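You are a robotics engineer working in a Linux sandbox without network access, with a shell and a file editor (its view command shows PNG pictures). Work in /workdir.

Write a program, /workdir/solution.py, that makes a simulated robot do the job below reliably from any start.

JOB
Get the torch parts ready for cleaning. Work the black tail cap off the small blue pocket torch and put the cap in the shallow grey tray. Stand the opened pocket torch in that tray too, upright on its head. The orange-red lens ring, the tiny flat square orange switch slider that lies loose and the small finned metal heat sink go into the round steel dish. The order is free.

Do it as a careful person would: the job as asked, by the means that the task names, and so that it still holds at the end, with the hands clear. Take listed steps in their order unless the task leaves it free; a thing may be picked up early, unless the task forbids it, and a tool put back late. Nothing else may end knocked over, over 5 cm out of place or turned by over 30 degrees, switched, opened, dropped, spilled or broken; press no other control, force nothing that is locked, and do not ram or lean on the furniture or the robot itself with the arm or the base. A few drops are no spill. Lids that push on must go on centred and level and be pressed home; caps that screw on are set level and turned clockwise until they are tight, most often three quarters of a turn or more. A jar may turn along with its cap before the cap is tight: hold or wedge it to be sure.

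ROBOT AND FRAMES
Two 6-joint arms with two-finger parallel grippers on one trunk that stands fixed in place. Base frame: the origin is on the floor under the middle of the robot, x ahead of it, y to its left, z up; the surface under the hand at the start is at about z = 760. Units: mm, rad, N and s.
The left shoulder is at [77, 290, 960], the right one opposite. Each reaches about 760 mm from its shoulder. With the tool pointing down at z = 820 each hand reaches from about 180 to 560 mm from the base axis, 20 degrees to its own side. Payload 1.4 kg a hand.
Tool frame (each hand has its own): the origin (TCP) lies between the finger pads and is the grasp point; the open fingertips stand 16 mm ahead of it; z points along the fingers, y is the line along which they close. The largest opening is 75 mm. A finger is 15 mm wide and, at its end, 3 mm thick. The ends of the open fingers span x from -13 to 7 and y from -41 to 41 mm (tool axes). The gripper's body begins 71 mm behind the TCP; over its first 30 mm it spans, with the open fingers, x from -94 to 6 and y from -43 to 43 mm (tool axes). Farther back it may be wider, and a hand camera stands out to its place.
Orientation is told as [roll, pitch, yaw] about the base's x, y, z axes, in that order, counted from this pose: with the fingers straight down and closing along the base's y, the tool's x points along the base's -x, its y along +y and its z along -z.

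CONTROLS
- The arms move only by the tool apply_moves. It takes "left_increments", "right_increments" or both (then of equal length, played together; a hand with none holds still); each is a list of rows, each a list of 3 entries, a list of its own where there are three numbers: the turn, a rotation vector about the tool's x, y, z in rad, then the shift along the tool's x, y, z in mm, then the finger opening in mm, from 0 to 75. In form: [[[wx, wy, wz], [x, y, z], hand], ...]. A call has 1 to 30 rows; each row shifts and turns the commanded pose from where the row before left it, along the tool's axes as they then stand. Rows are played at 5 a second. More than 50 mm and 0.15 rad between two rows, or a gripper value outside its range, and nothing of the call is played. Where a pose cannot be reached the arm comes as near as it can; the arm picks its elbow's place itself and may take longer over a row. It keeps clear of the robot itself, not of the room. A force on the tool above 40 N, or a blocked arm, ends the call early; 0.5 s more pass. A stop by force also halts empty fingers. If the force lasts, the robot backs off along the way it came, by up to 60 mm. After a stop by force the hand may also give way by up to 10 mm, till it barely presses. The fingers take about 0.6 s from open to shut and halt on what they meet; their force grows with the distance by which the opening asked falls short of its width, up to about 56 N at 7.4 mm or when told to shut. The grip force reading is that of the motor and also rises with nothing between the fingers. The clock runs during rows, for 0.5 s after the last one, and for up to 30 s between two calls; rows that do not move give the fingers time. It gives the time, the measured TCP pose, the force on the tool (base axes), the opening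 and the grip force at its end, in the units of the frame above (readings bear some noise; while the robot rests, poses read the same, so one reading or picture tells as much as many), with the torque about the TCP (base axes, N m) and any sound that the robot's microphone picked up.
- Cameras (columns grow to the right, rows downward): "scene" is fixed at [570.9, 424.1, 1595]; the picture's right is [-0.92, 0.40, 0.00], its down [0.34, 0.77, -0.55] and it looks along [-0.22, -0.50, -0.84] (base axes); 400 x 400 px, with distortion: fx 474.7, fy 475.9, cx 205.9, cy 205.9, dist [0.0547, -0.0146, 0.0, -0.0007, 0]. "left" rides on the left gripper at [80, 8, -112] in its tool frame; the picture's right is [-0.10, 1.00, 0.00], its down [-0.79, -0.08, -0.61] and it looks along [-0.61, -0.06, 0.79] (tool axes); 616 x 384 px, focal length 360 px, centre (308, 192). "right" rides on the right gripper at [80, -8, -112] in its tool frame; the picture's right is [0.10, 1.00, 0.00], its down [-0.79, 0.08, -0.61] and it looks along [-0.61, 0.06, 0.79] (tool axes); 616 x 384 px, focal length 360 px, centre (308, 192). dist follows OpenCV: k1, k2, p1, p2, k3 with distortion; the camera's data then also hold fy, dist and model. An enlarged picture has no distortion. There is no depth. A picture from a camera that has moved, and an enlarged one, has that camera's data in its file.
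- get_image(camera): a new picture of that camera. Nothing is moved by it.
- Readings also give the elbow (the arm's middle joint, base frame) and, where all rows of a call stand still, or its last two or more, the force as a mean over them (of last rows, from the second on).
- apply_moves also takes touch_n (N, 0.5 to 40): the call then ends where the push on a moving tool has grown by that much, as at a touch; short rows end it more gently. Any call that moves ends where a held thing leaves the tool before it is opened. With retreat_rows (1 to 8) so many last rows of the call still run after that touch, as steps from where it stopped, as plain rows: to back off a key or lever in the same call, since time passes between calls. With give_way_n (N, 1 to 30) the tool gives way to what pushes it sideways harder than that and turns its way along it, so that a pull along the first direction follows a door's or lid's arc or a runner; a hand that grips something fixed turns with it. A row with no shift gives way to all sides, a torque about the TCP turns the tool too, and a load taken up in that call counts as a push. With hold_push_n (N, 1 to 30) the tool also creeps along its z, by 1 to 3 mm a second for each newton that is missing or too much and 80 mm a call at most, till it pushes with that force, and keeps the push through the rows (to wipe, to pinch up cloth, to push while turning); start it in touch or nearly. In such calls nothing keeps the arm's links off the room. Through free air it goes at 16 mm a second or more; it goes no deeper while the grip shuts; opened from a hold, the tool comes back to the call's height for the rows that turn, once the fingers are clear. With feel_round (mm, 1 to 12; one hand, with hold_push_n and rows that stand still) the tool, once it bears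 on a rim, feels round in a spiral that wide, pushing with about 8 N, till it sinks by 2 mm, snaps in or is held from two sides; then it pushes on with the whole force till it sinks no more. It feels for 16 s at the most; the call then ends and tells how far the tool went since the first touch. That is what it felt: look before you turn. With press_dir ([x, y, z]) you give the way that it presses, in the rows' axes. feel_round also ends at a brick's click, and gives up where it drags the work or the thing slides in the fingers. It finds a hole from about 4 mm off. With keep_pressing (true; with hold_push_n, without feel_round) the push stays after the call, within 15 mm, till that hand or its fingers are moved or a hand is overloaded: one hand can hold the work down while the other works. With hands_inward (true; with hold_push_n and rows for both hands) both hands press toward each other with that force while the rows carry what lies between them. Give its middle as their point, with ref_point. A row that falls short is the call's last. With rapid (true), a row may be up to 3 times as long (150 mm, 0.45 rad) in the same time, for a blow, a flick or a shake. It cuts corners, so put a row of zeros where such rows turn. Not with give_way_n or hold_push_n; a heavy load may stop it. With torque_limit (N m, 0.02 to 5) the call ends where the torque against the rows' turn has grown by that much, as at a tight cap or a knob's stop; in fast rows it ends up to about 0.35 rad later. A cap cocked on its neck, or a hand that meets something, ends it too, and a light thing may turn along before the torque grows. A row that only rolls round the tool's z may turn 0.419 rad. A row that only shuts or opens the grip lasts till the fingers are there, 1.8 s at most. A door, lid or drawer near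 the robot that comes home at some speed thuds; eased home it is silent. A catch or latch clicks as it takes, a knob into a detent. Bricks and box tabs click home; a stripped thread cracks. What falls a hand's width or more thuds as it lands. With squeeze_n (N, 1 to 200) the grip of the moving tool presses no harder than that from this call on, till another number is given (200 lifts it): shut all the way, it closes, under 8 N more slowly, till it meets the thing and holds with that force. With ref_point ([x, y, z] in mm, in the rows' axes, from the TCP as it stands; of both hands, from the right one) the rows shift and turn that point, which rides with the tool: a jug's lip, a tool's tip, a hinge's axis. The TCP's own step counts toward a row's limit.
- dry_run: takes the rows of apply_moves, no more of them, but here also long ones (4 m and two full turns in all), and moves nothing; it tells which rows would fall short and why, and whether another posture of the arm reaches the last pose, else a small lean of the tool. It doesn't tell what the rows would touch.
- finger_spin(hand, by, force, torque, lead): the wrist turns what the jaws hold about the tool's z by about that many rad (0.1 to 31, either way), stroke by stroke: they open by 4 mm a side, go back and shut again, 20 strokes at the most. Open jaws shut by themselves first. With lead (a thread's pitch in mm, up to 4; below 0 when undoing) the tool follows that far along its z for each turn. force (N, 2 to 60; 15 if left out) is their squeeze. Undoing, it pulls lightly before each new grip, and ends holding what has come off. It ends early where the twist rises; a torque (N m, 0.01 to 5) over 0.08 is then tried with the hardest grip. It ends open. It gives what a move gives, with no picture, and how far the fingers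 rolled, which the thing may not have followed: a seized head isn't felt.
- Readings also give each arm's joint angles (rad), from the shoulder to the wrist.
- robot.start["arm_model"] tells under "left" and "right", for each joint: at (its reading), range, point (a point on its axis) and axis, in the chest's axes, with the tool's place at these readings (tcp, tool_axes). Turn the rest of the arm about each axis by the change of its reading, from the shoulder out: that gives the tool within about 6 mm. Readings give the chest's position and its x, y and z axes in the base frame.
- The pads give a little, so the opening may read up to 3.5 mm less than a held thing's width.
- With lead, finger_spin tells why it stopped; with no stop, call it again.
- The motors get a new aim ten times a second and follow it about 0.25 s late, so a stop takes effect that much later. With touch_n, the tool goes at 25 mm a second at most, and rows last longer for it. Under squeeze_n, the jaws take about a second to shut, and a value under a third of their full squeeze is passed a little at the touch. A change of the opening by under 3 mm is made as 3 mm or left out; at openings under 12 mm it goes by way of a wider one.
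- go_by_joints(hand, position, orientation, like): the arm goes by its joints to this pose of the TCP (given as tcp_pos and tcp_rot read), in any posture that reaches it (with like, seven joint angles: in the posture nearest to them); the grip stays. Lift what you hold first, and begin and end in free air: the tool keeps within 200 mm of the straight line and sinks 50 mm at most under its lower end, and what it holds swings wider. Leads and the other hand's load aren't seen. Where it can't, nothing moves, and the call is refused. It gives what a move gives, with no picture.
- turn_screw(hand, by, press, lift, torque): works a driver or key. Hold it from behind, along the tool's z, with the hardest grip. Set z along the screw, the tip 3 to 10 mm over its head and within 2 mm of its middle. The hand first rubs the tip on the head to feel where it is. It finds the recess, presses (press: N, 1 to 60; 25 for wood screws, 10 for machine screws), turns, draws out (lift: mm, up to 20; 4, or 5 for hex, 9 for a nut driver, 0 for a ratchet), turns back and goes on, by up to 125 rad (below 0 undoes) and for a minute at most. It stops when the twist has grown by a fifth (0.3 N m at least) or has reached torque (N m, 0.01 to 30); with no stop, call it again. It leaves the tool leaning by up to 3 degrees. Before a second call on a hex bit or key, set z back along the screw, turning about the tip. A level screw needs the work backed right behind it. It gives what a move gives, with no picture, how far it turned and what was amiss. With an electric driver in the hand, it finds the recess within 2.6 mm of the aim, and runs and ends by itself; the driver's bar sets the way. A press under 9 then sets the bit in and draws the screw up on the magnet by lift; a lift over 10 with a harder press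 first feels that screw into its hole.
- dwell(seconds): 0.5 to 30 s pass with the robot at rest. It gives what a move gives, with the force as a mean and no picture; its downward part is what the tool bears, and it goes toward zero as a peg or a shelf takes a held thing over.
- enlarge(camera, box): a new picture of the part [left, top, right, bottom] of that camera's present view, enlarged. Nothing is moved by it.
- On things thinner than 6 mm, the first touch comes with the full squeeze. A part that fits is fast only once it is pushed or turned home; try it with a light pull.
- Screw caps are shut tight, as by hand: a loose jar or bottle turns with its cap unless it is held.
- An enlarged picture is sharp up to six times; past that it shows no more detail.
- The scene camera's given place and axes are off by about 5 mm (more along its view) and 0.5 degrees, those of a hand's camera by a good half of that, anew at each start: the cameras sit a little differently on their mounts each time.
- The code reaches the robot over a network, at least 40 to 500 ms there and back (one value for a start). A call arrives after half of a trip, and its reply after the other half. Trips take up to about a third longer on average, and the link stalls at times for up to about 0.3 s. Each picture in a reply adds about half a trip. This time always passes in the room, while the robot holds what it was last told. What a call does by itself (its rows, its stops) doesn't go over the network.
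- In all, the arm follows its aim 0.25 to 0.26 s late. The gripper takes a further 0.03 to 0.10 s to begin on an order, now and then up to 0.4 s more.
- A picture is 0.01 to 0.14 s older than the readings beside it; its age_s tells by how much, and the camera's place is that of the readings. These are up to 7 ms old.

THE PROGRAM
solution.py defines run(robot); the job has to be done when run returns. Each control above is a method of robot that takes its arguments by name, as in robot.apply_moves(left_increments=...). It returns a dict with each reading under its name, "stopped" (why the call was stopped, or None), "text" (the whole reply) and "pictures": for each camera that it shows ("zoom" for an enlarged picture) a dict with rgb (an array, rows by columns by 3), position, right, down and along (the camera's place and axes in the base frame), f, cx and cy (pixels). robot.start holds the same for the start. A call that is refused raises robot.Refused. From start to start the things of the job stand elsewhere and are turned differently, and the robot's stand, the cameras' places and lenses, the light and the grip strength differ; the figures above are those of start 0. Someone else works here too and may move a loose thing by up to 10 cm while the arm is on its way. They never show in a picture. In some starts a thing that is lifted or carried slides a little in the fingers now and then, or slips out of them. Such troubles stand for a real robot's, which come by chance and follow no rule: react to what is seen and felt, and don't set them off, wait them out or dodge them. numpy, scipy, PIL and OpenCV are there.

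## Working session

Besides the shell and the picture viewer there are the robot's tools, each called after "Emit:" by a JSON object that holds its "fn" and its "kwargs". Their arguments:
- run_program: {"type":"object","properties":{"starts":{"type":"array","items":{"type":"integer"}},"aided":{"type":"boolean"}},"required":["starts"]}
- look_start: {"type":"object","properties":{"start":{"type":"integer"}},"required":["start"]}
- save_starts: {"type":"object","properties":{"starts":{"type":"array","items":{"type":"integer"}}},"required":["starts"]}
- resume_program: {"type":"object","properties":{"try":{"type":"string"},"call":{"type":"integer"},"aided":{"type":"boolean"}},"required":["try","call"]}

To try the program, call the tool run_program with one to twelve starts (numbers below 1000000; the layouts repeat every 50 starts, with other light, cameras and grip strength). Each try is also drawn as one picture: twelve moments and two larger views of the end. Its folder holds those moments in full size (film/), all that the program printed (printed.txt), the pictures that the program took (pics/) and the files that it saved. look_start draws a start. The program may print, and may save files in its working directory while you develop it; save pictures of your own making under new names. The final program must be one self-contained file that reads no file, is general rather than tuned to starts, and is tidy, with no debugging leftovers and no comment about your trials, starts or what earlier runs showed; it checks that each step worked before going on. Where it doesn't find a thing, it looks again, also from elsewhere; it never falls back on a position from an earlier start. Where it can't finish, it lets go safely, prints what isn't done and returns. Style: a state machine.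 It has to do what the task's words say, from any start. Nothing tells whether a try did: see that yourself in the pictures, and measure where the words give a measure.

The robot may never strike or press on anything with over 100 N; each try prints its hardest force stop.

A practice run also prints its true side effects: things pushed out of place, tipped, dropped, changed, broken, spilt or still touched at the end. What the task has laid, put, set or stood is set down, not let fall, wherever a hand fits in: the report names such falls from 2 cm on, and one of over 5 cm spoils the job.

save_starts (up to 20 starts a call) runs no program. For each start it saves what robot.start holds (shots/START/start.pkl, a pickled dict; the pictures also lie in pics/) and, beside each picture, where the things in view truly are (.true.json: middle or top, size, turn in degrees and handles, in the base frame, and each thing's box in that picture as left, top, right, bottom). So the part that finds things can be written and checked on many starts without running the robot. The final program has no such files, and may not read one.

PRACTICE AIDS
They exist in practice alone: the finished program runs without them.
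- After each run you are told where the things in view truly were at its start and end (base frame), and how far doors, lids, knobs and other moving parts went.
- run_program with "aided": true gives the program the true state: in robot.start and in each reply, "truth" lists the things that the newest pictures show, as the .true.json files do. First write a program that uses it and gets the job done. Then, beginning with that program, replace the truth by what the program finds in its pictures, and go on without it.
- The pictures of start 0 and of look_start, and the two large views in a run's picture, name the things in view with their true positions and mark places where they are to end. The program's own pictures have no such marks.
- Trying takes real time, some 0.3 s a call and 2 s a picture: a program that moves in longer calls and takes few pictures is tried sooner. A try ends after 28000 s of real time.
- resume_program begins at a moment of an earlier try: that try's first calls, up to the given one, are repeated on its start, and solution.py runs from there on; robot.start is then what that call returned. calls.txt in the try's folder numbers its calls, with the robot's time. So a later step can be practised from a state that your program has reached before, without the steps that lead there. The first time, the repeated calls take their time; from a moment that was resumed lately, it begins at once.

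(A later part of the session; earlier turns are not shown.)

Emit:
{"fn": "run_program", "kwargs": {"starts": [176,186,188,226,197,189,190,191,192,193,194,195]}}

```text
start 176: the program ran to its end; ended at 528 s after 427 calls; force stops 0; side effects: none; picture: runs/052_start176/film.png
truly, at the start (base frame, mm): pocket torch middle [456.0, -50.0, 798.0], turned -85.0 degrees; parts tray top [542.0, -222.0, 764.0], turned -104.0 degrees; lens ring middle [447.0, 21.0, 765.0], turned 75.0 degrees; steel dish middle [575.0, 68.0, 781.0], turned 8.0 degrees; switch cap middle [396.0, 294.0, 761.0], turned 140.0 degrees; used heat sink middle [479.0, 166.0, 766.0], turned 178.0 degrees; torch tail cap middle [456.0, -50.0, 844.0], turned -85.0 degrees; pocket torch switch middle [441.0, -51.0, 802.0], slid to -0.0 (shut 0.0, open 6.0); parts tray middle [542.0, -222.0, 772.0], turned -104.0 degrees
truly, at the end (base frame, mm): pocket torch middle [557.0, -185.0, 802.0], turned -102.0 degrees; parts tray top [542.0, -221.0, 764.0], turned -104.0 degrees; lens ring middle [574.0, 67.0, 787.0], turned 98.0 degrees; steel dish middle [578.0, 66.0, 781.0], turned 9.0 degrees; switch cap middle [587.0, 60.0, 768.0], turned 163.0 degrees; used heat sink middle [576.0, 65.0, 775.0], turned 165.0 degrees; torch tail cap middle [522.0, -267.0, 772.0], turned -117.0 degrees; pocket torch switch middle [542.0, -182.0, 806.0], slid to -0.0 (shut 0.0, open 6.0); parts tray middle [542.0, -221.0, 772.0], turned -104.0 degrees
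truly, parts that move: pocket torch switch slides from 0 (shut) to 6 (open) mm: -0 at the start, -0 to -0 on the way, -0 at the end; volume knob turns from 0 (shut) to 270 (open) degrees: 70 at the start, 70 to 70 on the way, 70 at the end; bass knob turns from -135 (shut) to 135 (open) degrees: -0 at the start, -0 to -0 on the way, -0 at the end; treble knob turns from -135 (shut) to 135 (open) degrees: 50 at the start, 50 to 50 on the way, 50 at the end; red clip jaw turns from 0 (shut) to 14 (open) degrees: -0 at the start, -0 to -0 on the way, -0 at the end; cell tester sliding contact slides from 0 (shut) to 12 (open) mm: 0 at the start, 0 to 0 on the way, 0 at the end; small black clip jaw turns from 0 (shut) to 14 (open) degrees: -0 at the start, -0 to -0 on the way, -0 at the end

start 186: the program ran to its end; ended at 445 s after 297 calls; force stops 0; side effects: none; picture: runs/052_start186/film.png
truly, at the start (base frame, mm): pocket torch middle [628.0, -127.0, 798.0], turned 58.0 degrees; parts tray top [474.0, -198.0, 764.0], turned -84.0 degrees; lens ring middle [509.0, 46.0, 765.0], turned -161.0 degrees; steel dish middle [630.0, 87.0, 781.0], turned -34.0 degrees; switch cap middle [514.0, 122.0, 761.0], turned -13.0 degrees; used heat sink middle [525.0, 386.0, 766.0], turned 75.0 degrees; parts tray middle [474.0, -198.0, 772.0], turned -84.0 degrees; torch tail cap middle [628.0, -127.0, 844.0], turned 58.0 degrees
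truly, at the end (base frame, mm): pocket torch middle [473.0, -158.0, 802.0], turned 62.0 degrees; parts tray top [474.0, -199.0, 764.0], turned -84.0 degrees; lens ring middle [637.0, 82.0, 784.0], turned -155.0 degrees; steel dish middle [644.0, 81.0, 781.0], turned -32.0 degrees; switch cap middle [662.0, 73.0, 768.0], turned -19.0 degrees; used heat sink middle [653.0, 78.0, 776.0], turned 71.0 degrees; torch tail cap middle [476.0, -242.0, 772.0], turned 50.0 degrees; parts tray middle [474.0, -199.0, 772.0], turned -84.0 degrees; pocket torch switch middle [486.0, -166.0, 806.0], slid to -0.0 (shut 0.0, open 6.0)
truly, parts that move: red clip jaw turns from 0 (shut) to 14 (open) degrees: -0 at the start, -0 to -0 on the way, -0 at the end; volume knob turns from 0 (shut) to 270 (open) degrees: 70 at the start, 70 to 70 on the way, 70 at the end; bass knob turns from -135 (shut) to 135 (open) degrees: -0 at the start, -0 to -0 on the way, -0 at the end; pocket torch switch slides from 0 (shut) to 6 (open) mm: -0 at the start, -0 to -0 on the way, -0 at the end; torch slide switch slides from 0 (shut) to 4 (open) mm: 0 at the start, 0 to 0 on the way, 0 at the end; treble knob turns from -135 (shut) to 135 (open) degrees: 50 at the start, 50 to 50 on the way, 50 at the end; small black clip jaw turns from 0 (shut) to 14 (open) degrees: -0 at the start, -0 to -0 on the way, -0 at the end; cell tester sliding contact slides from 0 (shut) to 12 (open) mm: 0 at the start, 0 to 0 on the way, 0 at the end
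take: the heat sink is not where it was

start 188: the program ran to its end; ended at 344 s after 307 calls; force stops 0; side effects: none; picture: runs/052_start188/film.png
truly, at the start (base frame, mm): pocket torch middle [624.0, -113.0, 798.0], turned -42.0 degrees; parts tray top [514.0, -266.0, 764.0], turned 80.0 degrees; lens ring middle [473.0, 83.0, 765.0], turned 36.0 degrees; steel dish middle [597.0, 152.0, 781.0], turned 114.0 degrees; switch cap middle [530.0, 314.0, 761.0], turned 30.0 degrees; used heat sink middle [476.0, 355.0, 766.0], turned 176.0 degrees; parts tray middle [514.0, -266.0, 772.0], turned 80.0 degrees; torch tail cap middle [624.0, -113.0, 844.0], turned -42.0 degrees; pocket torch switch middle [614.0, -124.0, 802.0], slid to -0.0 (shut 0.0, open 6.0)
truly, at the end (base frame, mm): pocket torch middle [518.0, -218.0, 802.0], turned -50.0 degrees; parts tray top [514.0, -266.0, 764.0], turned 80.0 degrees; lens ring middle [590.0, 146.0, 784.0], turned 43.0 degrees; steel dish middle [598.0, 149.0, 781.0], turned 115.0 degrees; switch cap middle [614.0, 138.0, 768.0], turned -14.0 degrees; used heat sink middle [608.0, 143.0, 776.0], turned 172.0 degrees; torch tail cap middle [500.0, -311.0, 772.0], turned -61.0 degrees; pocket torch switch middle [507.0, -228.0, 806.0], slid to -0.0 (shut 0.0, open 6.0); parts tray middle [514.0, -266.0, 772.0], turned 80.0 degrees
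truly, parts that move: pocket torch switch slides from 0 (shut) to 6 (open) mm: -0 at the start, -0 to -0 on the way, -0 at the end; red clip jaw turns from 0 (shut) to 14 (open) degrees: -0 at the start, -0 to -0 on the way, -0 at the end; volume knob turns from 0 (shut) to 270 (open) degrees: 70 at the start, 70 to 70 on the way, 70 at the end; bass knob turns from -135 (shut) to 135 (open) degrees: -0 at the start, -0 to -0 on the way, -0 at the end; treble knob turns from -135 (shut) to 135 (open) degrees: 50 at the start, 50 to 50 on the way, 50 at the end; cell tester sliding contact slides from 0 (shut) to 12 (open) mm: 0 at the start, 0 to 0 on the way, 0 at the end; small black clip jaw turns from 0 (shut) to 14 (open) degrees: -0 at the start, -0 to -0 on the way, -0 at the end

start 226: the program ran to its end; ended at 420 s after 274 calls; force stops 0; side effects: none; picture: runs/052_start226/film.png
truly, at the start (base frame, mm): pocket torch middle [456.0, -50.0, 798.0], turned -85.0 degrees; parts tray top [542.0, -222.0, 764.0], turned -104.0 degrees; lens ring middle [447.0, 21.0, 765.0], turned 75.0 degrees; steel dish middle [575.0, 68.0, 781.0], turned 8.0 degrees; switch cap middle [396.0, 294.0, 761.0], turned 140.0 degrees; used heat sink middle [479.0, 166.0, 766.0], turned 178.0 degrees; torch tail cap middle [456.0, -50.0, 844.0], turned -85.0 degrees; pocket torch switch middle [441.0, -51.0, 802.0], slid to -0.0 (shut 0.0, open 6.0); parts tray middle [542.0, -222.0, 772.0], turned -104.0 degrees
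truly, at the end (base frame, mm): pocket torch middle [557.0, -186.0, 802.0], turned -103.0 degrees; parts tray top [542.0, -222.0, 764.0], turned -104.0 degrees; lens ring middle [586.0, 62.0, 789.0], turned 90.0 degrees; steel dish middle [577.0, 67.0, 781.0], turned 8.0 degrees; switch cap middle [589.0, 60.0, 770.0], turned 157.0 degrees; used heat sink middle [578.0, 64.0, 775.0], turned 156.0 degrees; torch tail cap middle [521.0, -267.0, 772.0], turned -112.0 degrees; pocket torch switch middle [542.0, -183.0, 806.0], slid to -0.0 (shut 0.0, open 6.0); parts tray middle [542.0, -222.0, 772.0], turned -104.0 degrees
truly, parts that move: pocket torch switch slides from 0 (shut) to 6 (open) mm: -0 at the start, -0 to -0 on the way, -0 at the end; volume knob turns from 0 (shut) to 270 (open) degrees: 70 at the start, 70 to 70 on the way, 70 at the end; bass knob turns from -135 (shut) to 135 (open) degrees: -0 at the start, -0 to -0 on the way, -0 at the end; treble knob turns from -135 (shut) to 135 (open) degrees: 50 at the start, 50 to 50 on the way, 50 at the end; red clip jaw turns from 0 (shut) to 14 (open) degrees: -0 at the start, -0 to -0 on the way, -0 at the end; cell tester sliding contact slides from 0 (shut) to 12 (open) mm: 0 at the start, 0 to 0 on the way, 0 at the end; small black clip jaw turns from 0 (shut) to 14 (open) degrees: -0 at the start, -0 to -0 on the way, -0 at the end

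start 197: the program ran to its end; ended at 717 s after 503 calls; force stops 0; side effects: none; picture: runs/052_start197/film.png
truly, at the start (base frame, mm): pocket torch middle [593.0, -49.0, 798.0], turned 51.0 degrees; parts tray top [471.0, -317.0, 764.0], turned 138.0 degrees; lens ring middle [400.0, -45.0, 765.0], turned 91.0 degrees; steel dish middle [549.0, 81.0, 781.0], turned 65.0 degrees; switch cap middle [498.0, 155.0, 761.0], turned 66.0 degrees; used heat sink middle [557.0, 204.0, 766.0], turned 54.0 degrees; torch tail cap middle [593.0, -49.0, 844.0], turned 51.0 degrees; parts tray middle [471.0, -317.0, 772.0], turned 138.0 degrees
truly, at the end (base frame, mm): pocket torch middle [510.0, -351.0, 802.0], turned 83.0 degrees; parts tray top [471.0, -313.0, 764.0], turned 138.0 degrees; lens ring middle [553.0, 81.0, 785.0], turned 125.0 degrees; steel dish middle [550.0, 81.0, 781.0], turned 65.0 degrees; switch cap middle [566.0, 74.0, 768.0], turned -26.0 degrees; used heat sink middle [550.0, 85.0, 773.0], turned 64.0 degrees; torch tail cap middle [440.0, -292.0, 772.0], turned 84.0 degrees; parts tray middle [471.0, -313.0, 772.0], turned 138.0 degrees; pocket torch switch middle [525.0, -353.0, 812.0], slid to 5.2 (shut 0.0, open 6.0); sponge middle [520.0, 650.0, 776.0]
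truly, parts that move: pocket torch switch slides from 0 (shut) to 6 (open) mm: -0 at the start, -0 to 5.4 on the way, 5.2 at the end; volume knob turns from 0 (shut) to 270 (open) degrees: 70 at the start, 70 to 70 on the way, 70 at the end; bass knob turns from -135 (shut) to 135 (open) degrees: -0 at the start, -0 to -0 on the way, -0 at the end; phone power button slides from 0 (shut) to 0 (open) mm: -0 at the start, -0 to -0 on the way, -0 at the end; treble knob turns from -135 (shut) to 135 (open) degrees: 50 at the start, 50 to 50 on the way, 50 at the end; red clip jaw turns from 0 (shut) to 14 (open) degrees: -0 at the start, -0 to -0 on the way, -0 at the end
take: the right arm was stopped: stopped in row 4 (right hand): the held thing left the tool; the commanded pose is now the measured one
take: the left arm was stopped: stopped in row 4 (left hand): the held thing left the tool; the commanded pose is now the measured one
take: the lens ring is not where it was

start 189: the program ran to its end; ended at 356 s after 313 calls; force stops 0; side effects: none; picture: runs/052_start189/film.png
truly, at the start (base frame, mm): pocket torch middle [478.0, -36.0, 798.0], turned -48.0 degrees; parts tray top [460.0, -281.0, 764.0], turned 149.0 degrees; lens ring middle [404.0, 124.0, 765.0], turned 0.0 degrees; steel dish middle [571.0, 97.0, 781.0], turned -148.0 degrees; switch cap middle [576.0, 205.0, 761.0], turned 99.0 degrees; used heat sink middle [541.0, 359.0, 766.0], turned -153.0 degrees; torch tail cap middle [478.0, -36.0, 844.0], turned -48.0 degrees; pocket torch switch middle [467.0, -46.0, 802.0], slid to -0.0 (shut 0.0, open 6.0); parts tray middle [460.0, -281.0, 772.0], turned 149.0 degrees; block battery middle [655.0, -479.0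, 768.0], turned 82.0 degrees
truly, at the end (base frame, mm): pocket torch middle [493.0, -293.0, 802.0], turned -79.0 degrees; parts tray top [460.0, -281.0, 764.0], turned 149.0 degrees; lens ring middle [585.0, 94.0, 788.0], turned 10.0 degrees; steel dish middle [573.0, 96.0, 781.0], turned -149.0 degrees; switch cap middle [582.0, 95.0, 769.0], turned 68.0 degrees; used heat sink middle [573.0, 100.0, 775.0], turned 157.0 degrees; torch tail cap middle [410.0, -258.0, 772.0], turned -73.0 degrees; pocket torch switch middle [479.0, -296.0, 806.0], slid to -0.0 (shut 0.0, open 6.0); parts tray middle [460.0, -281.0, 772.0], turned 149.0 degrees
truly, parts that move: pocket torch switch slides from 0 (shut) to 6 (open) mm: -0 at the start, -0 to -0 on the way, -0 at the end; volume knob turns from 0 (shut) to 270 (open) degrees: 70 at the start, 70 to 70 on the way, 70 at the end; bass knob turns from -135 (shut) to 135 (open) degrees: -0 at the start, -0 to -0 on the way, -0 at the end; treble knob turns from -135 (shut) to 135 (open) degrees: 50 at the start, 50 to 50 on the way, 50 at the end; red clip jaw turns from 0 (shut) to 14 (open) degrees: -0 at the start, -0 to -0 on the way, -0 at the end; small black clip jaw turns from 0 (shut) to 14 (open) degrees: -0 at the start, -0 to -0 on the way, -0 at the end; phone power button slides from 0 (shut) to 0 (open) mm: -0 at the start, -0 to -0 on the way, -0 at the end

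start 190: the program ran to its end; ended at 487 s after 332 calls; force stops 0; side effects: none; picture: runs/052_start190/film.png
truly, at the start (base frame, mm): pocket torch middle [666.0, 17.0, 798.0], turned 131.0 degrees; parts tray top [566.0, -296.0, 764.0], turned 56.0 degrees; lens ring middle [491.0, 57.0, 765.0], turned -33.0 degrees; steel dish middle [661.0, 194.0, 781.0], turned -102.0 degrees; switch cap middle [424.0, 225.0, 761.0], turned 94.0 degrees; used heat sink middle [542.0, 160.0, 766.0], turned -61.0 degrees; parts tray middle [566.0, -296.0, 772.0], turned 56.0 degrees; torch tail cap middle [666.0, 17.0, 844.0], turned 131.0 degrees
truly, at the end (base frame, mm): pocket torch middle [592.0, -266.0, 802.0], turned 106.0 degrees; parts tray top [566.0, -296.0, 764.0], turned 56.0 degrees; lens ring middle [660.0, 195.0, 784.0], turned -8.0 degrees; steel dish middle [667.0, 193.0, 781.0], turned -101.0 degrees; switch cap middle [687.0, 190.0, 768.0], turned 169.0 degrees; used heat sink middle [676.0, 191.0, 776.0], turned -10.0 degrees; torch tail cap middle [523.0, -326.0, 772.0], turned 99.0 degrees; parts tray middle [566.0, -296.0, 772.0], turned 56.0 degrees
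truly, parts that move: volume knob turns from 0 (shut) to 270 (open) degrees: 70 at the start, 70 to 70 on the way, 70 at the end; bass knob turns from -135 (shut) to 135 (open) degrees: -0 at the start, -0 to -0 on the way, -0 at the end; treble knob turns from -135 (shut) to 135 (open) degrees: 50 at the start, 50 to 50 on the way, 50 at the end; red clip jaw turns from 0 (shut) to 14 (open) degrees: -0 at the start, -0 to -0 on the way, -0 at the end; pocket torch switch slides from 0 (shut) to 6 (open) mm: -0 at the start, -0 to -0 on the way, -0 at the end; cell tester sliding contact slides from 0 (shut) to 12 (open) mm: 0 at the start, 0 to 0 on the way, 0 at the end
take: the lens ring is not where it was

start 191: the program ran to its end; ended at 334 s after 278 calls; force stops 0; side effects: none; picture: runs/052_start191/film.png
truly, at the start (base frame, mm): pocket torch middle [498.0, -34.0, 798.0], turned 104.0 degrees; parts tray top [523.0, -251.0, 764.0], turned 80.0 degrees; lens ring middle [439.0, 82.0, 765.0], turned -19.0 degrees; steel dish middle [653.0, 195.0, 781.0], turned -90.0 degrees; switch cap middle [479.0, 239.0, 761.0], turned -108.0 degrees; used heat sink middle [481.0, 149.0, 766.0], turned -40.0 degrees; torch tail cap middle [498.0, -34.0, 844.0], turned 104.0 degrees; parts tray middle [523.0, -251.0, 772.0], turned 80.0 degrees
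truly, at the end (base frame, mm): pocket torch middle [533.0, -208.0, 802.0], turned 82.0 degrees; parts tray top [523.0, -251.0, 764.0], turned 80.0 degrees; lens ring middle [666.0, 184.0, 787.0], turned 2.0 degrees; steel dish middle [660.0, 192.0, 781.0], turned -87.0 degrees; used heat sink middle [666.0, 189.0, 775.0], turned -11.0 degrees; torch tail cap middle [505.0, -297.0, 772.0], turned 71.0 degrees; parts tray middle [523.0, -251.0, 772.0], turned 80.0 degrees
truly, parts that move: volume knob turns from 0 (shut) to 270 (open) degrees: 70 at the start, 70 to 70 on the way, 70 at the end; bass knob turns from -135 (shut) to 135 (open) degrees: -0 at the start, -0 to -0 on the way, -0 at the end; treble knob turns from -135 (shut) to 135 (open) degrees: 50 at the start, 50 to 50 on the way, 50 at the end; red clip jaw turns from 0 (shut) to 14 (open) degrees: -0 at the start, -0 to -0 on the way, -0 at the end; pocket torch switch slides from 0 (shut) to 6 (open) mm: -0 at the start, -0 to -0 on the way, -0 at the end; small black clip jaw turns from 0 (shut) to 14 (open) degrees: -0 at the start, -0 to -0 on the way, -0 at the end

start 192: the program ran to its end; ended at 580 s after 364 calls; force stops 0; side effects: none; picture: runs/052_start192/film.png
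truly, at the start (base frame, mm): pocket torch middle [452.0, 25.0, 798.0], turned -6.0 degrees; parts tray top [453.0, -339.0, 764.0], turned 54.0 degrees; lens ring middle [516.0, -46.0, 765.0], turned -8.0 degrees; steel dish middle [545.0, 72.0, 781.0], turned -172.0 degrees; switch cap middle [449.0, 111.0, 761.0], turned -5.0 degrees; used heat sink middle [343.0, 244.0, 766.0], turned 91.0 degrees; torch tail cap middle [452.0, 25.0, 844.0], turned -6.0 degrees; parts tray middle [453.0, -339.0, 772.0], turned 54.0 degrees; treble knob middle [649.0, 52.0, 771.0], turned to 50.0 degrees (shut -135.0, open 135.0); bass knob middle [654.0, 33.0, 771.0], turned to -0.0 degrees (shut -135.0, open 135.0); volume knob middle [658.0, 14.0, 771.0], turned to 70.0 degrees (shut 0.0, open 270.0)
truly, at the end (base frame, mm): pocket torch middle [481.0, -304.0, 802.0], turned -44.0 degrees; lens ring middle [559.0, 64.0, 785.0], turned -84.0 degrees; steel dish middle [551.0, 73.0, 781.0], turned -170.0 degrees; torch tail cap middle [422.0, -368.0, 772.0], turned -58.0 degrees; parts tray middle [453.0, -339.0, 772.0], turned 54.0 degrees; sponge middle [470.0, 600.0, 776.0]; stylus middle [620.0, -401.0, 764.0], turned 75.0 degrees
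truly, parts that move: treble knob turns from -135 (shut) to 135 (open) degrees: 50 at the start, 50 to 50 on the way, 50 at the end; bass knob turns from -135 (shut) to 135 (open) degrees: -0 at the start, -0 to -0 on the way, -0 at the end; volume knob turns from 0 (shut) to 270 (open) degrees: 70 at the start, 70 to 70 on the way, 70 at the end; red clip jaw turns from 0 (shut) to 14 (open) degrees: -0 at the start, -0 to -0 on the way, -0 at the end; pocket torch switch slides from 0 (shut) to 6 (open) mm: -0 at the start, -0 to -0 on the way, -0 at the end; cell tester sliding contact slides from 0 (shut) to 12 (open) mm: 0 at the start, 0 to 0 on the way, 0 at the end
take: the lens ring is not where it was

start 193: the program ran to its end; ended at 364 s after 291 calls; force stops 0; side effects: none; picture: runs/052_start193/film.png
truly, at the start (base frame, mm): pocket torch middle [634.0, -5.0, 798.0], turned -70.0 degrees; parts tray top [499.0, -224.0, 764.0], turned -162.0 degrees; lens ring middle [489.0, -12.0, 765.0], turned -97.0 degrees; steel dish middle [672.0, 223.0, 781.0], turned 25.0 degrees; switch cap middle [538.0, 174.0, 761.0], turned -123.0 degrees; used heat sink middle [546.0, 235.0, 766.0], turned -78.0 degrees; parts tray middle [499.0, -224.0, 772.0], turned -162.0 degrees; torch tail cap middle [634.0, -5.0, 844.0], turned -70.0 degrees; pocket torch switch middle [620.0, -10.0, 802.0], slid to -0.0 (shut 0.0, open 6.0)
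truly, at the end (base frame, mm): pocket torch middle [554.0, -203.0, 802.0], turned -83.0 degrees; parts tray top [499.0, -224.0, 764.0], turned -163.0 degrees; lens ring middle [666.0, 215.0, 783.0], turned -69.0 degrees; steel dish middle [670.0, 218.0, 781.0], turned 29.0 degrees; switch cap middle [691.0, 219.0, 768.0], turned -88.0 degrees; used heat sink middle [683.0, 215.0, 776.0], turned -90.0 degrees; torch tail cap middle [463.0, -232.0, 772.0], turned -89.0 degrees; parts tray middle [499.0, -224.0, 772.0], turned -163.0 degrees; pocket torch switch middle [539.0, -205.0, 806.0], slid to -0.0 (shut 0.0, open 6.0)
truly, parts that move: pocket torch switch slides from 0 (shut) to 6 (open) mm: -0 at the start, -0 to -0 on the way, -0 at the end; volume knob turns from 0 (shut) to 270 (open) degrees: 70 at the start, 70 to 70 on the way, 70 at the end; bass knob turns from -135 (shut) to 135 (open) degrees: -0 at the start, -0 to -0 on the way, -0 at the end; treble knob turns from -135 (shut) to 135 (open) degrees: 50 at the start, 50 to 50 on the way, 50 at the end; red clip jaw turns from 0 (shut) to 14 (open) degrees: -0 at the start, -0 to -0 on the way, -0 at the end; cell tester sliding contact slides from 0 (shut) to 12 (open) mm: 0 at the start, 0 to 0 on the way, 0 at the end

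start 194: the program ran to its end; ended at 415 s after 284 calls; force stops 0; side effects: none; picture: runs/052_start194/film.png
truly, at the start (base frame, mm): pocket torch middle [560.0, -52.0, 798.0], turned 42.0 degrees; parts tray top [550.0, -274.0, 764.0], turned -173.0 degrees; lens ring middle [469.0, -46.0, 765.0], turned 159.0 degrees; steel dish middle [490.0, 118.0, 781.0], turned -42.0 degrees; switch cap middle [596.0, 263.0, 761.0], turned 156.0 degrees; used heat sink middle [521.0, 386.0, 766.0], turned -176.0 degrees; torch tail cap middle [560.0, -52.0, 844.0], turned 42.0 degrees; pocket torch switch middle [570.0, -63.0, 802.0], slid to -0.0 (shut 0.0, open 6.0); parts tray middle [550.0, -274.0, 772.0], turned -173.0 degrees
truly, at the end (base frame, mm): pocket torch middle [597.0, -266.0, 802.0], turned 18.0 degrees; parts tray top [550.0, -274.0, 764.0], turned -173.0 degrees; lens ring middle [489.0, 120.0, 787.0], turned 175.0 degrees; steel dish middle [492.0, 118.0, 781.0], turned -42.0 degrees; used heat sink middle [491.0, 118.0, 775.0], turned 159.0 degrees; torch tail cap middle [508.0, -280.0, 772.0], turned 15.0 degrees; parts tray middle [550.0, -274.0, 772.0], turned -173.0 degrees
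truly, parts that move: pocket torch switch slides from 0 (shut) to 6 (open) mm: -0 at the start, -0 to -0 on the way, -0 at the end; volume knob turns from 0 (shut) to 270 (open) degrees: 70 at the start, 70 to 70 on the way, 70 at the end; bass knob turns from -135 (shut) to 135 (open) degrees: -0 at the start, -0 to -0 on the way, -0 at the end; red clip jaw turns from 0 (shut) to 14 (open) degrees: -0 at the start, -0 to -0 on the way, -0 at the end; treble knob turns from -135 (shut) to 135 (open) degrees: 50 at the start, 50 to 50 on the way, 50 at the end

start 195: the program ran to its end; ended at 487 s after 291 calls; force stops 0; side effects: none; picture: runs/052_start195/film.png
truly, at the start (base frame, mm): pocket torch middle [538.0, 15.0, 798.0], turned 25.0 degrees; parts tray top [458.0, -217.0, 764.0], turned 37.0 degrees; lens ring middle [398.0, 39.0, 765.0], turned 67.0 degrees; steel dish middle [610.0, 158.0, 781.0], turned 124.0 degrees; switch cap middle [447.0, 244.0, 761.0], turned -77.0 degrees; used heat sink middle [515.0, 229.0, 766.0], turned -80.0 degrees; torch tail cap middle [538.0, 15.0, 844.0], turned 25.0 degrees; parts tray middle [458.0, -217.0, 772.0], turned 37.0 degrees; pocket torch switch middle [544.0, 1.0, 802.0], slid to -0.0 (shut 0.0, open 6.0)
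truly, at the end (base frame, mm): pocket torch middle [488.0, -199.0, 802.0], turned 6.0 degrees; parts tray top [458.0, -218.0, 764.0], turned 37.0 degrees; lens ring middle [622.0, 161.0, 788.0], turned 91.0 degrees; steel dish middle [612.0, 160.0, 781.0], turned 125.0 degrees; used heat sink middle [626.0, 163.0, 777.0], turned -104.0 degrees; torch tail cap middle [389.0, -259.0, 772.0], turned -2.0 degrees; parts tray middle [458.0, -218.0, 772.0], turned 37.0 degrees; pocket torch switch middle [489.0, -214.0, 806.0], slid to -0.0 (shut 0.0, open 6.0)
truly, parts that move: pocket torch switch slides from 0 (shut) to 6 (open) mm: -0 at the start, -0 to -0 on the way, -0 at the end; volume knob turns from 0 (shut) to 270 (open) degrees: 70 at the start, 70 to 70 on the way, 70 at the end; bass knob turns from -135 (shut) to 135 (open) degrees: -0 at the start, -0 to -0 on the way, -0 at the end; treble knob turns from -135 (shut) to 135 (open) degrees: 50 at the start, 50 to 50 on the way, 50 at the end; red clip jaw turns from 0 (shut) to 14 (open) degrees: -0 at the start, -0 to -0 on the way, -0 at the end; cell tester sliding contact slides from 0 (shut) to 12 (open) mm: 0 at the start, 0 to 0 on the way, 0 at the end
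```

```bash
cd /workdir; md5sum solution.py dev/v052.py; ls runs | tail -15; cd /workdir/dev; cat dishpics.py; python3 dishpics.py 3 052_start191 052_start192 052_start194 052_start195
```

```text
bacfafea0408c953f87abade3c6aa3b5  solution.py
bacfafea0408c953f87abade3c6aa3b5  dev/v052.py
051_start180
051_start184
051_start185
052_start176
052_start186
052_start188
052_start189
052_start190
052_start191
052_start192
052_start193
052_start194
052_start195
052_start197
052_start226
# the close-up of each look into the dish (last hand picture before each of the last three surveys)
import sys,glob,json,m
fs=[]
for r in sys.argv[2:]:
    d='/workdir/runs/%s/pics/'%r; P=sorted(glob.glob(d+'*.png')); got=[]
    for i,f in enumerate(P):
        if f.endswith('_scene.png') and i>3 and json.load(open(P[i-1][:-4]+'.json'))['position'][2]<1250: got.append(P[i-1])
    fs+=got[-int(sys.argv[1]):]
m.mont(fs,'/tmp/a.png',min(len(fs),5),0.6)
```

```bash
cd /workdir/runs/052_start197; ls; cat printed.txt; ls pics | wc -l; ls film; cat calls.txt | head -150
```

```text
calls.txt
film
film.png
pics
printed.txt
solution.py
take: the right arm was stopped: stopped in row 4 (right hand): the held thing left the tool; the commanded pose is now the measured one
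take: the left arm was stopped: stopped in row 4 (left hand): the held thing left the tool; the commanded pose is now the measured one
take: the lens ring is not where it was
542
00_0s.png
01_38s.png
02_69s.png
03_108s.png
04_151s.png
05_204s.png
06_265s.png
07_364s.png
08_483s.png
09_565s.png
10_662s.png
11_717s.png
1 0.2 s enlarge
2 0.7 s enlarge
3 5.3 s apply_moves
4 9.2 s apply_moves
5 9.4 s get_image
6 9.8 s enlarge
7 10.2 s enlarge
8 10.6 s enlarge
9 11.0 s enlarge
10 11.4 s enlarge
11 11.7 s enlarge
12 12.1 s enlarge
13 12.5 s enlarge
14 12.9 s enlarge
15 19.4 s enlarge
16 22.8 s enlarge
17 26.5 s apply_moves
18 30.1 s apply_moves
19 30.3 s get_image
20 30.7 s enlarge
21 31.1 s enlarge
22 31.4 s enlarge
23 31.9 s enlarge
24 32.3 s enlarge
25 32.6 s enlarge
26 33.0 s enlarge
27 33.4 s enlarge
28 33.8 s enlarge
29 34.3 s enlarge
30 38.1 s apply_moves
31 42.1 s apply_moves
32 42.4 s enlarge
33 44.2 s apply_moves
34 44.4 s enlarge
35 46.0 s apply_moves
36 47.2 s apply_moves
37 47.5 s enlarge
38 49.5 s apply_moves
39 51.6 s apply_moves
40 53.0 s apply_moves
41 54.5 s apply_moves
42 59.7 s apply_moves
43 60.0 s get_image
44 60.3 s enlarge
45 60.7 s enlarge
46 61.1 s enlarge
47 61.5 s enlarge
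48 61.9 s enlarge
49 62.3 s enlarge
50 62.6 s enlarge
51 63.0 s enlarge
52 63.4 s enlarge
53 69.4 s enlarge
54 72.3 s enlarge
55 76.0 s apply_moves
56 79.8 s apply_moves
57 80.0 s get_image
58 80.4 s enlarge
59 80.8 s enlarge
60 81.2 s enlarge
61 81.6 s enlarge
62 82.0 s enlarge
63 82.3 s enlarge
64 82.7 s enlarge
65 83.1 s enlarge
66 83.5 s enlarge
67 83.9 s enlarge
68 87.7 s apply_moves
69 91.8 s apply_moves
70 92.1 s enlarge
71 95.4 s apply_moves
72 95.6 s enlarge
73 96.0 s enlarge
74 98.0 s apply_moves
75 98.3 s enlarge
76 98.7 s enlarge
77 101.5 s apply_moves
78 102.7 s apply_moves
79 104.4 s apply_moves
80 104.7 s enlarge
81 106.7 s apply_moves
82 108.1 s apply_moves
83 109.2 s apply_moves
84 110.4 s apply_moves
85 111.5 s apply_moves
86 112.7 s apply_moves
87 113.9 s apply_moves
88 115.7 s apply_moves
89 115.9 s enlarge
90 119.8 s apply_moves
91 121.1 s apply_moves
92 122.3 s apply_moves
93 124.1 s apply_moves
94 125.9 s apply_moves
95 132.6 s apply_moves
96 133.6 s apply_moves
97 135.6 s apply_moves
98 136.7 s apply_moves
99 138.6 s apply_moves
100 140.3 s apply_moves
101 141.7 s apply_moves
102 143.3 s apply_moves
103 145.1 s apply_moves
104 151.1 s apply_moves
105 151.4 s get_image
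106 151.8 s enlarge
107 152.2 s enlarge
108 152.5 s enlarge
109 152.9 s enlarge
110 153.3 s enlarge
111 153.7 s enlarge
112 154.1 s enlarge
113 154.5 s enlarge
114 154.8 s enlarge
115 161.6 s enlarge
116 164.9 s enlarge
117 168.6 s apply_moves
118 172.4 s apply_moves
119 172.6 s get_image
120 173.0 s enlarge
121 173.3 s enlarge
122 173.7 s enlarge
123 174.1 s enlarge
124 174.5 s enlarge
125 174.8 s enlarge
126 175.2 s enlarge
127 175.7 s enlarge
128 176.0 s enlarge
129 176.5 s enlarge
130 180.3 s apply_moves
131 183.5 s apply_moves
132 183.8 s enlarge
133 186.4 s apply_moves
134 186.7 s enlarge
135 187.1 s enlarge
136 189.2 s apply_moves
137 189.5 s enlarge
138 189.8 s enlarge
139 192.5 s apply_moves
140 193.7 s apply_moves
141 194.9 s apply_moves
142 196.6 s apply_moves
143 198.4 s apply_moves
144 198.7 s enlarge
145 200.8 s apply_moves
146 202.0 s apply_moves
147 203.2 s apply_moves
148 204.3 s apply_moves
149 205.5 s apply_moves
150 206.7 s apply_moves
```

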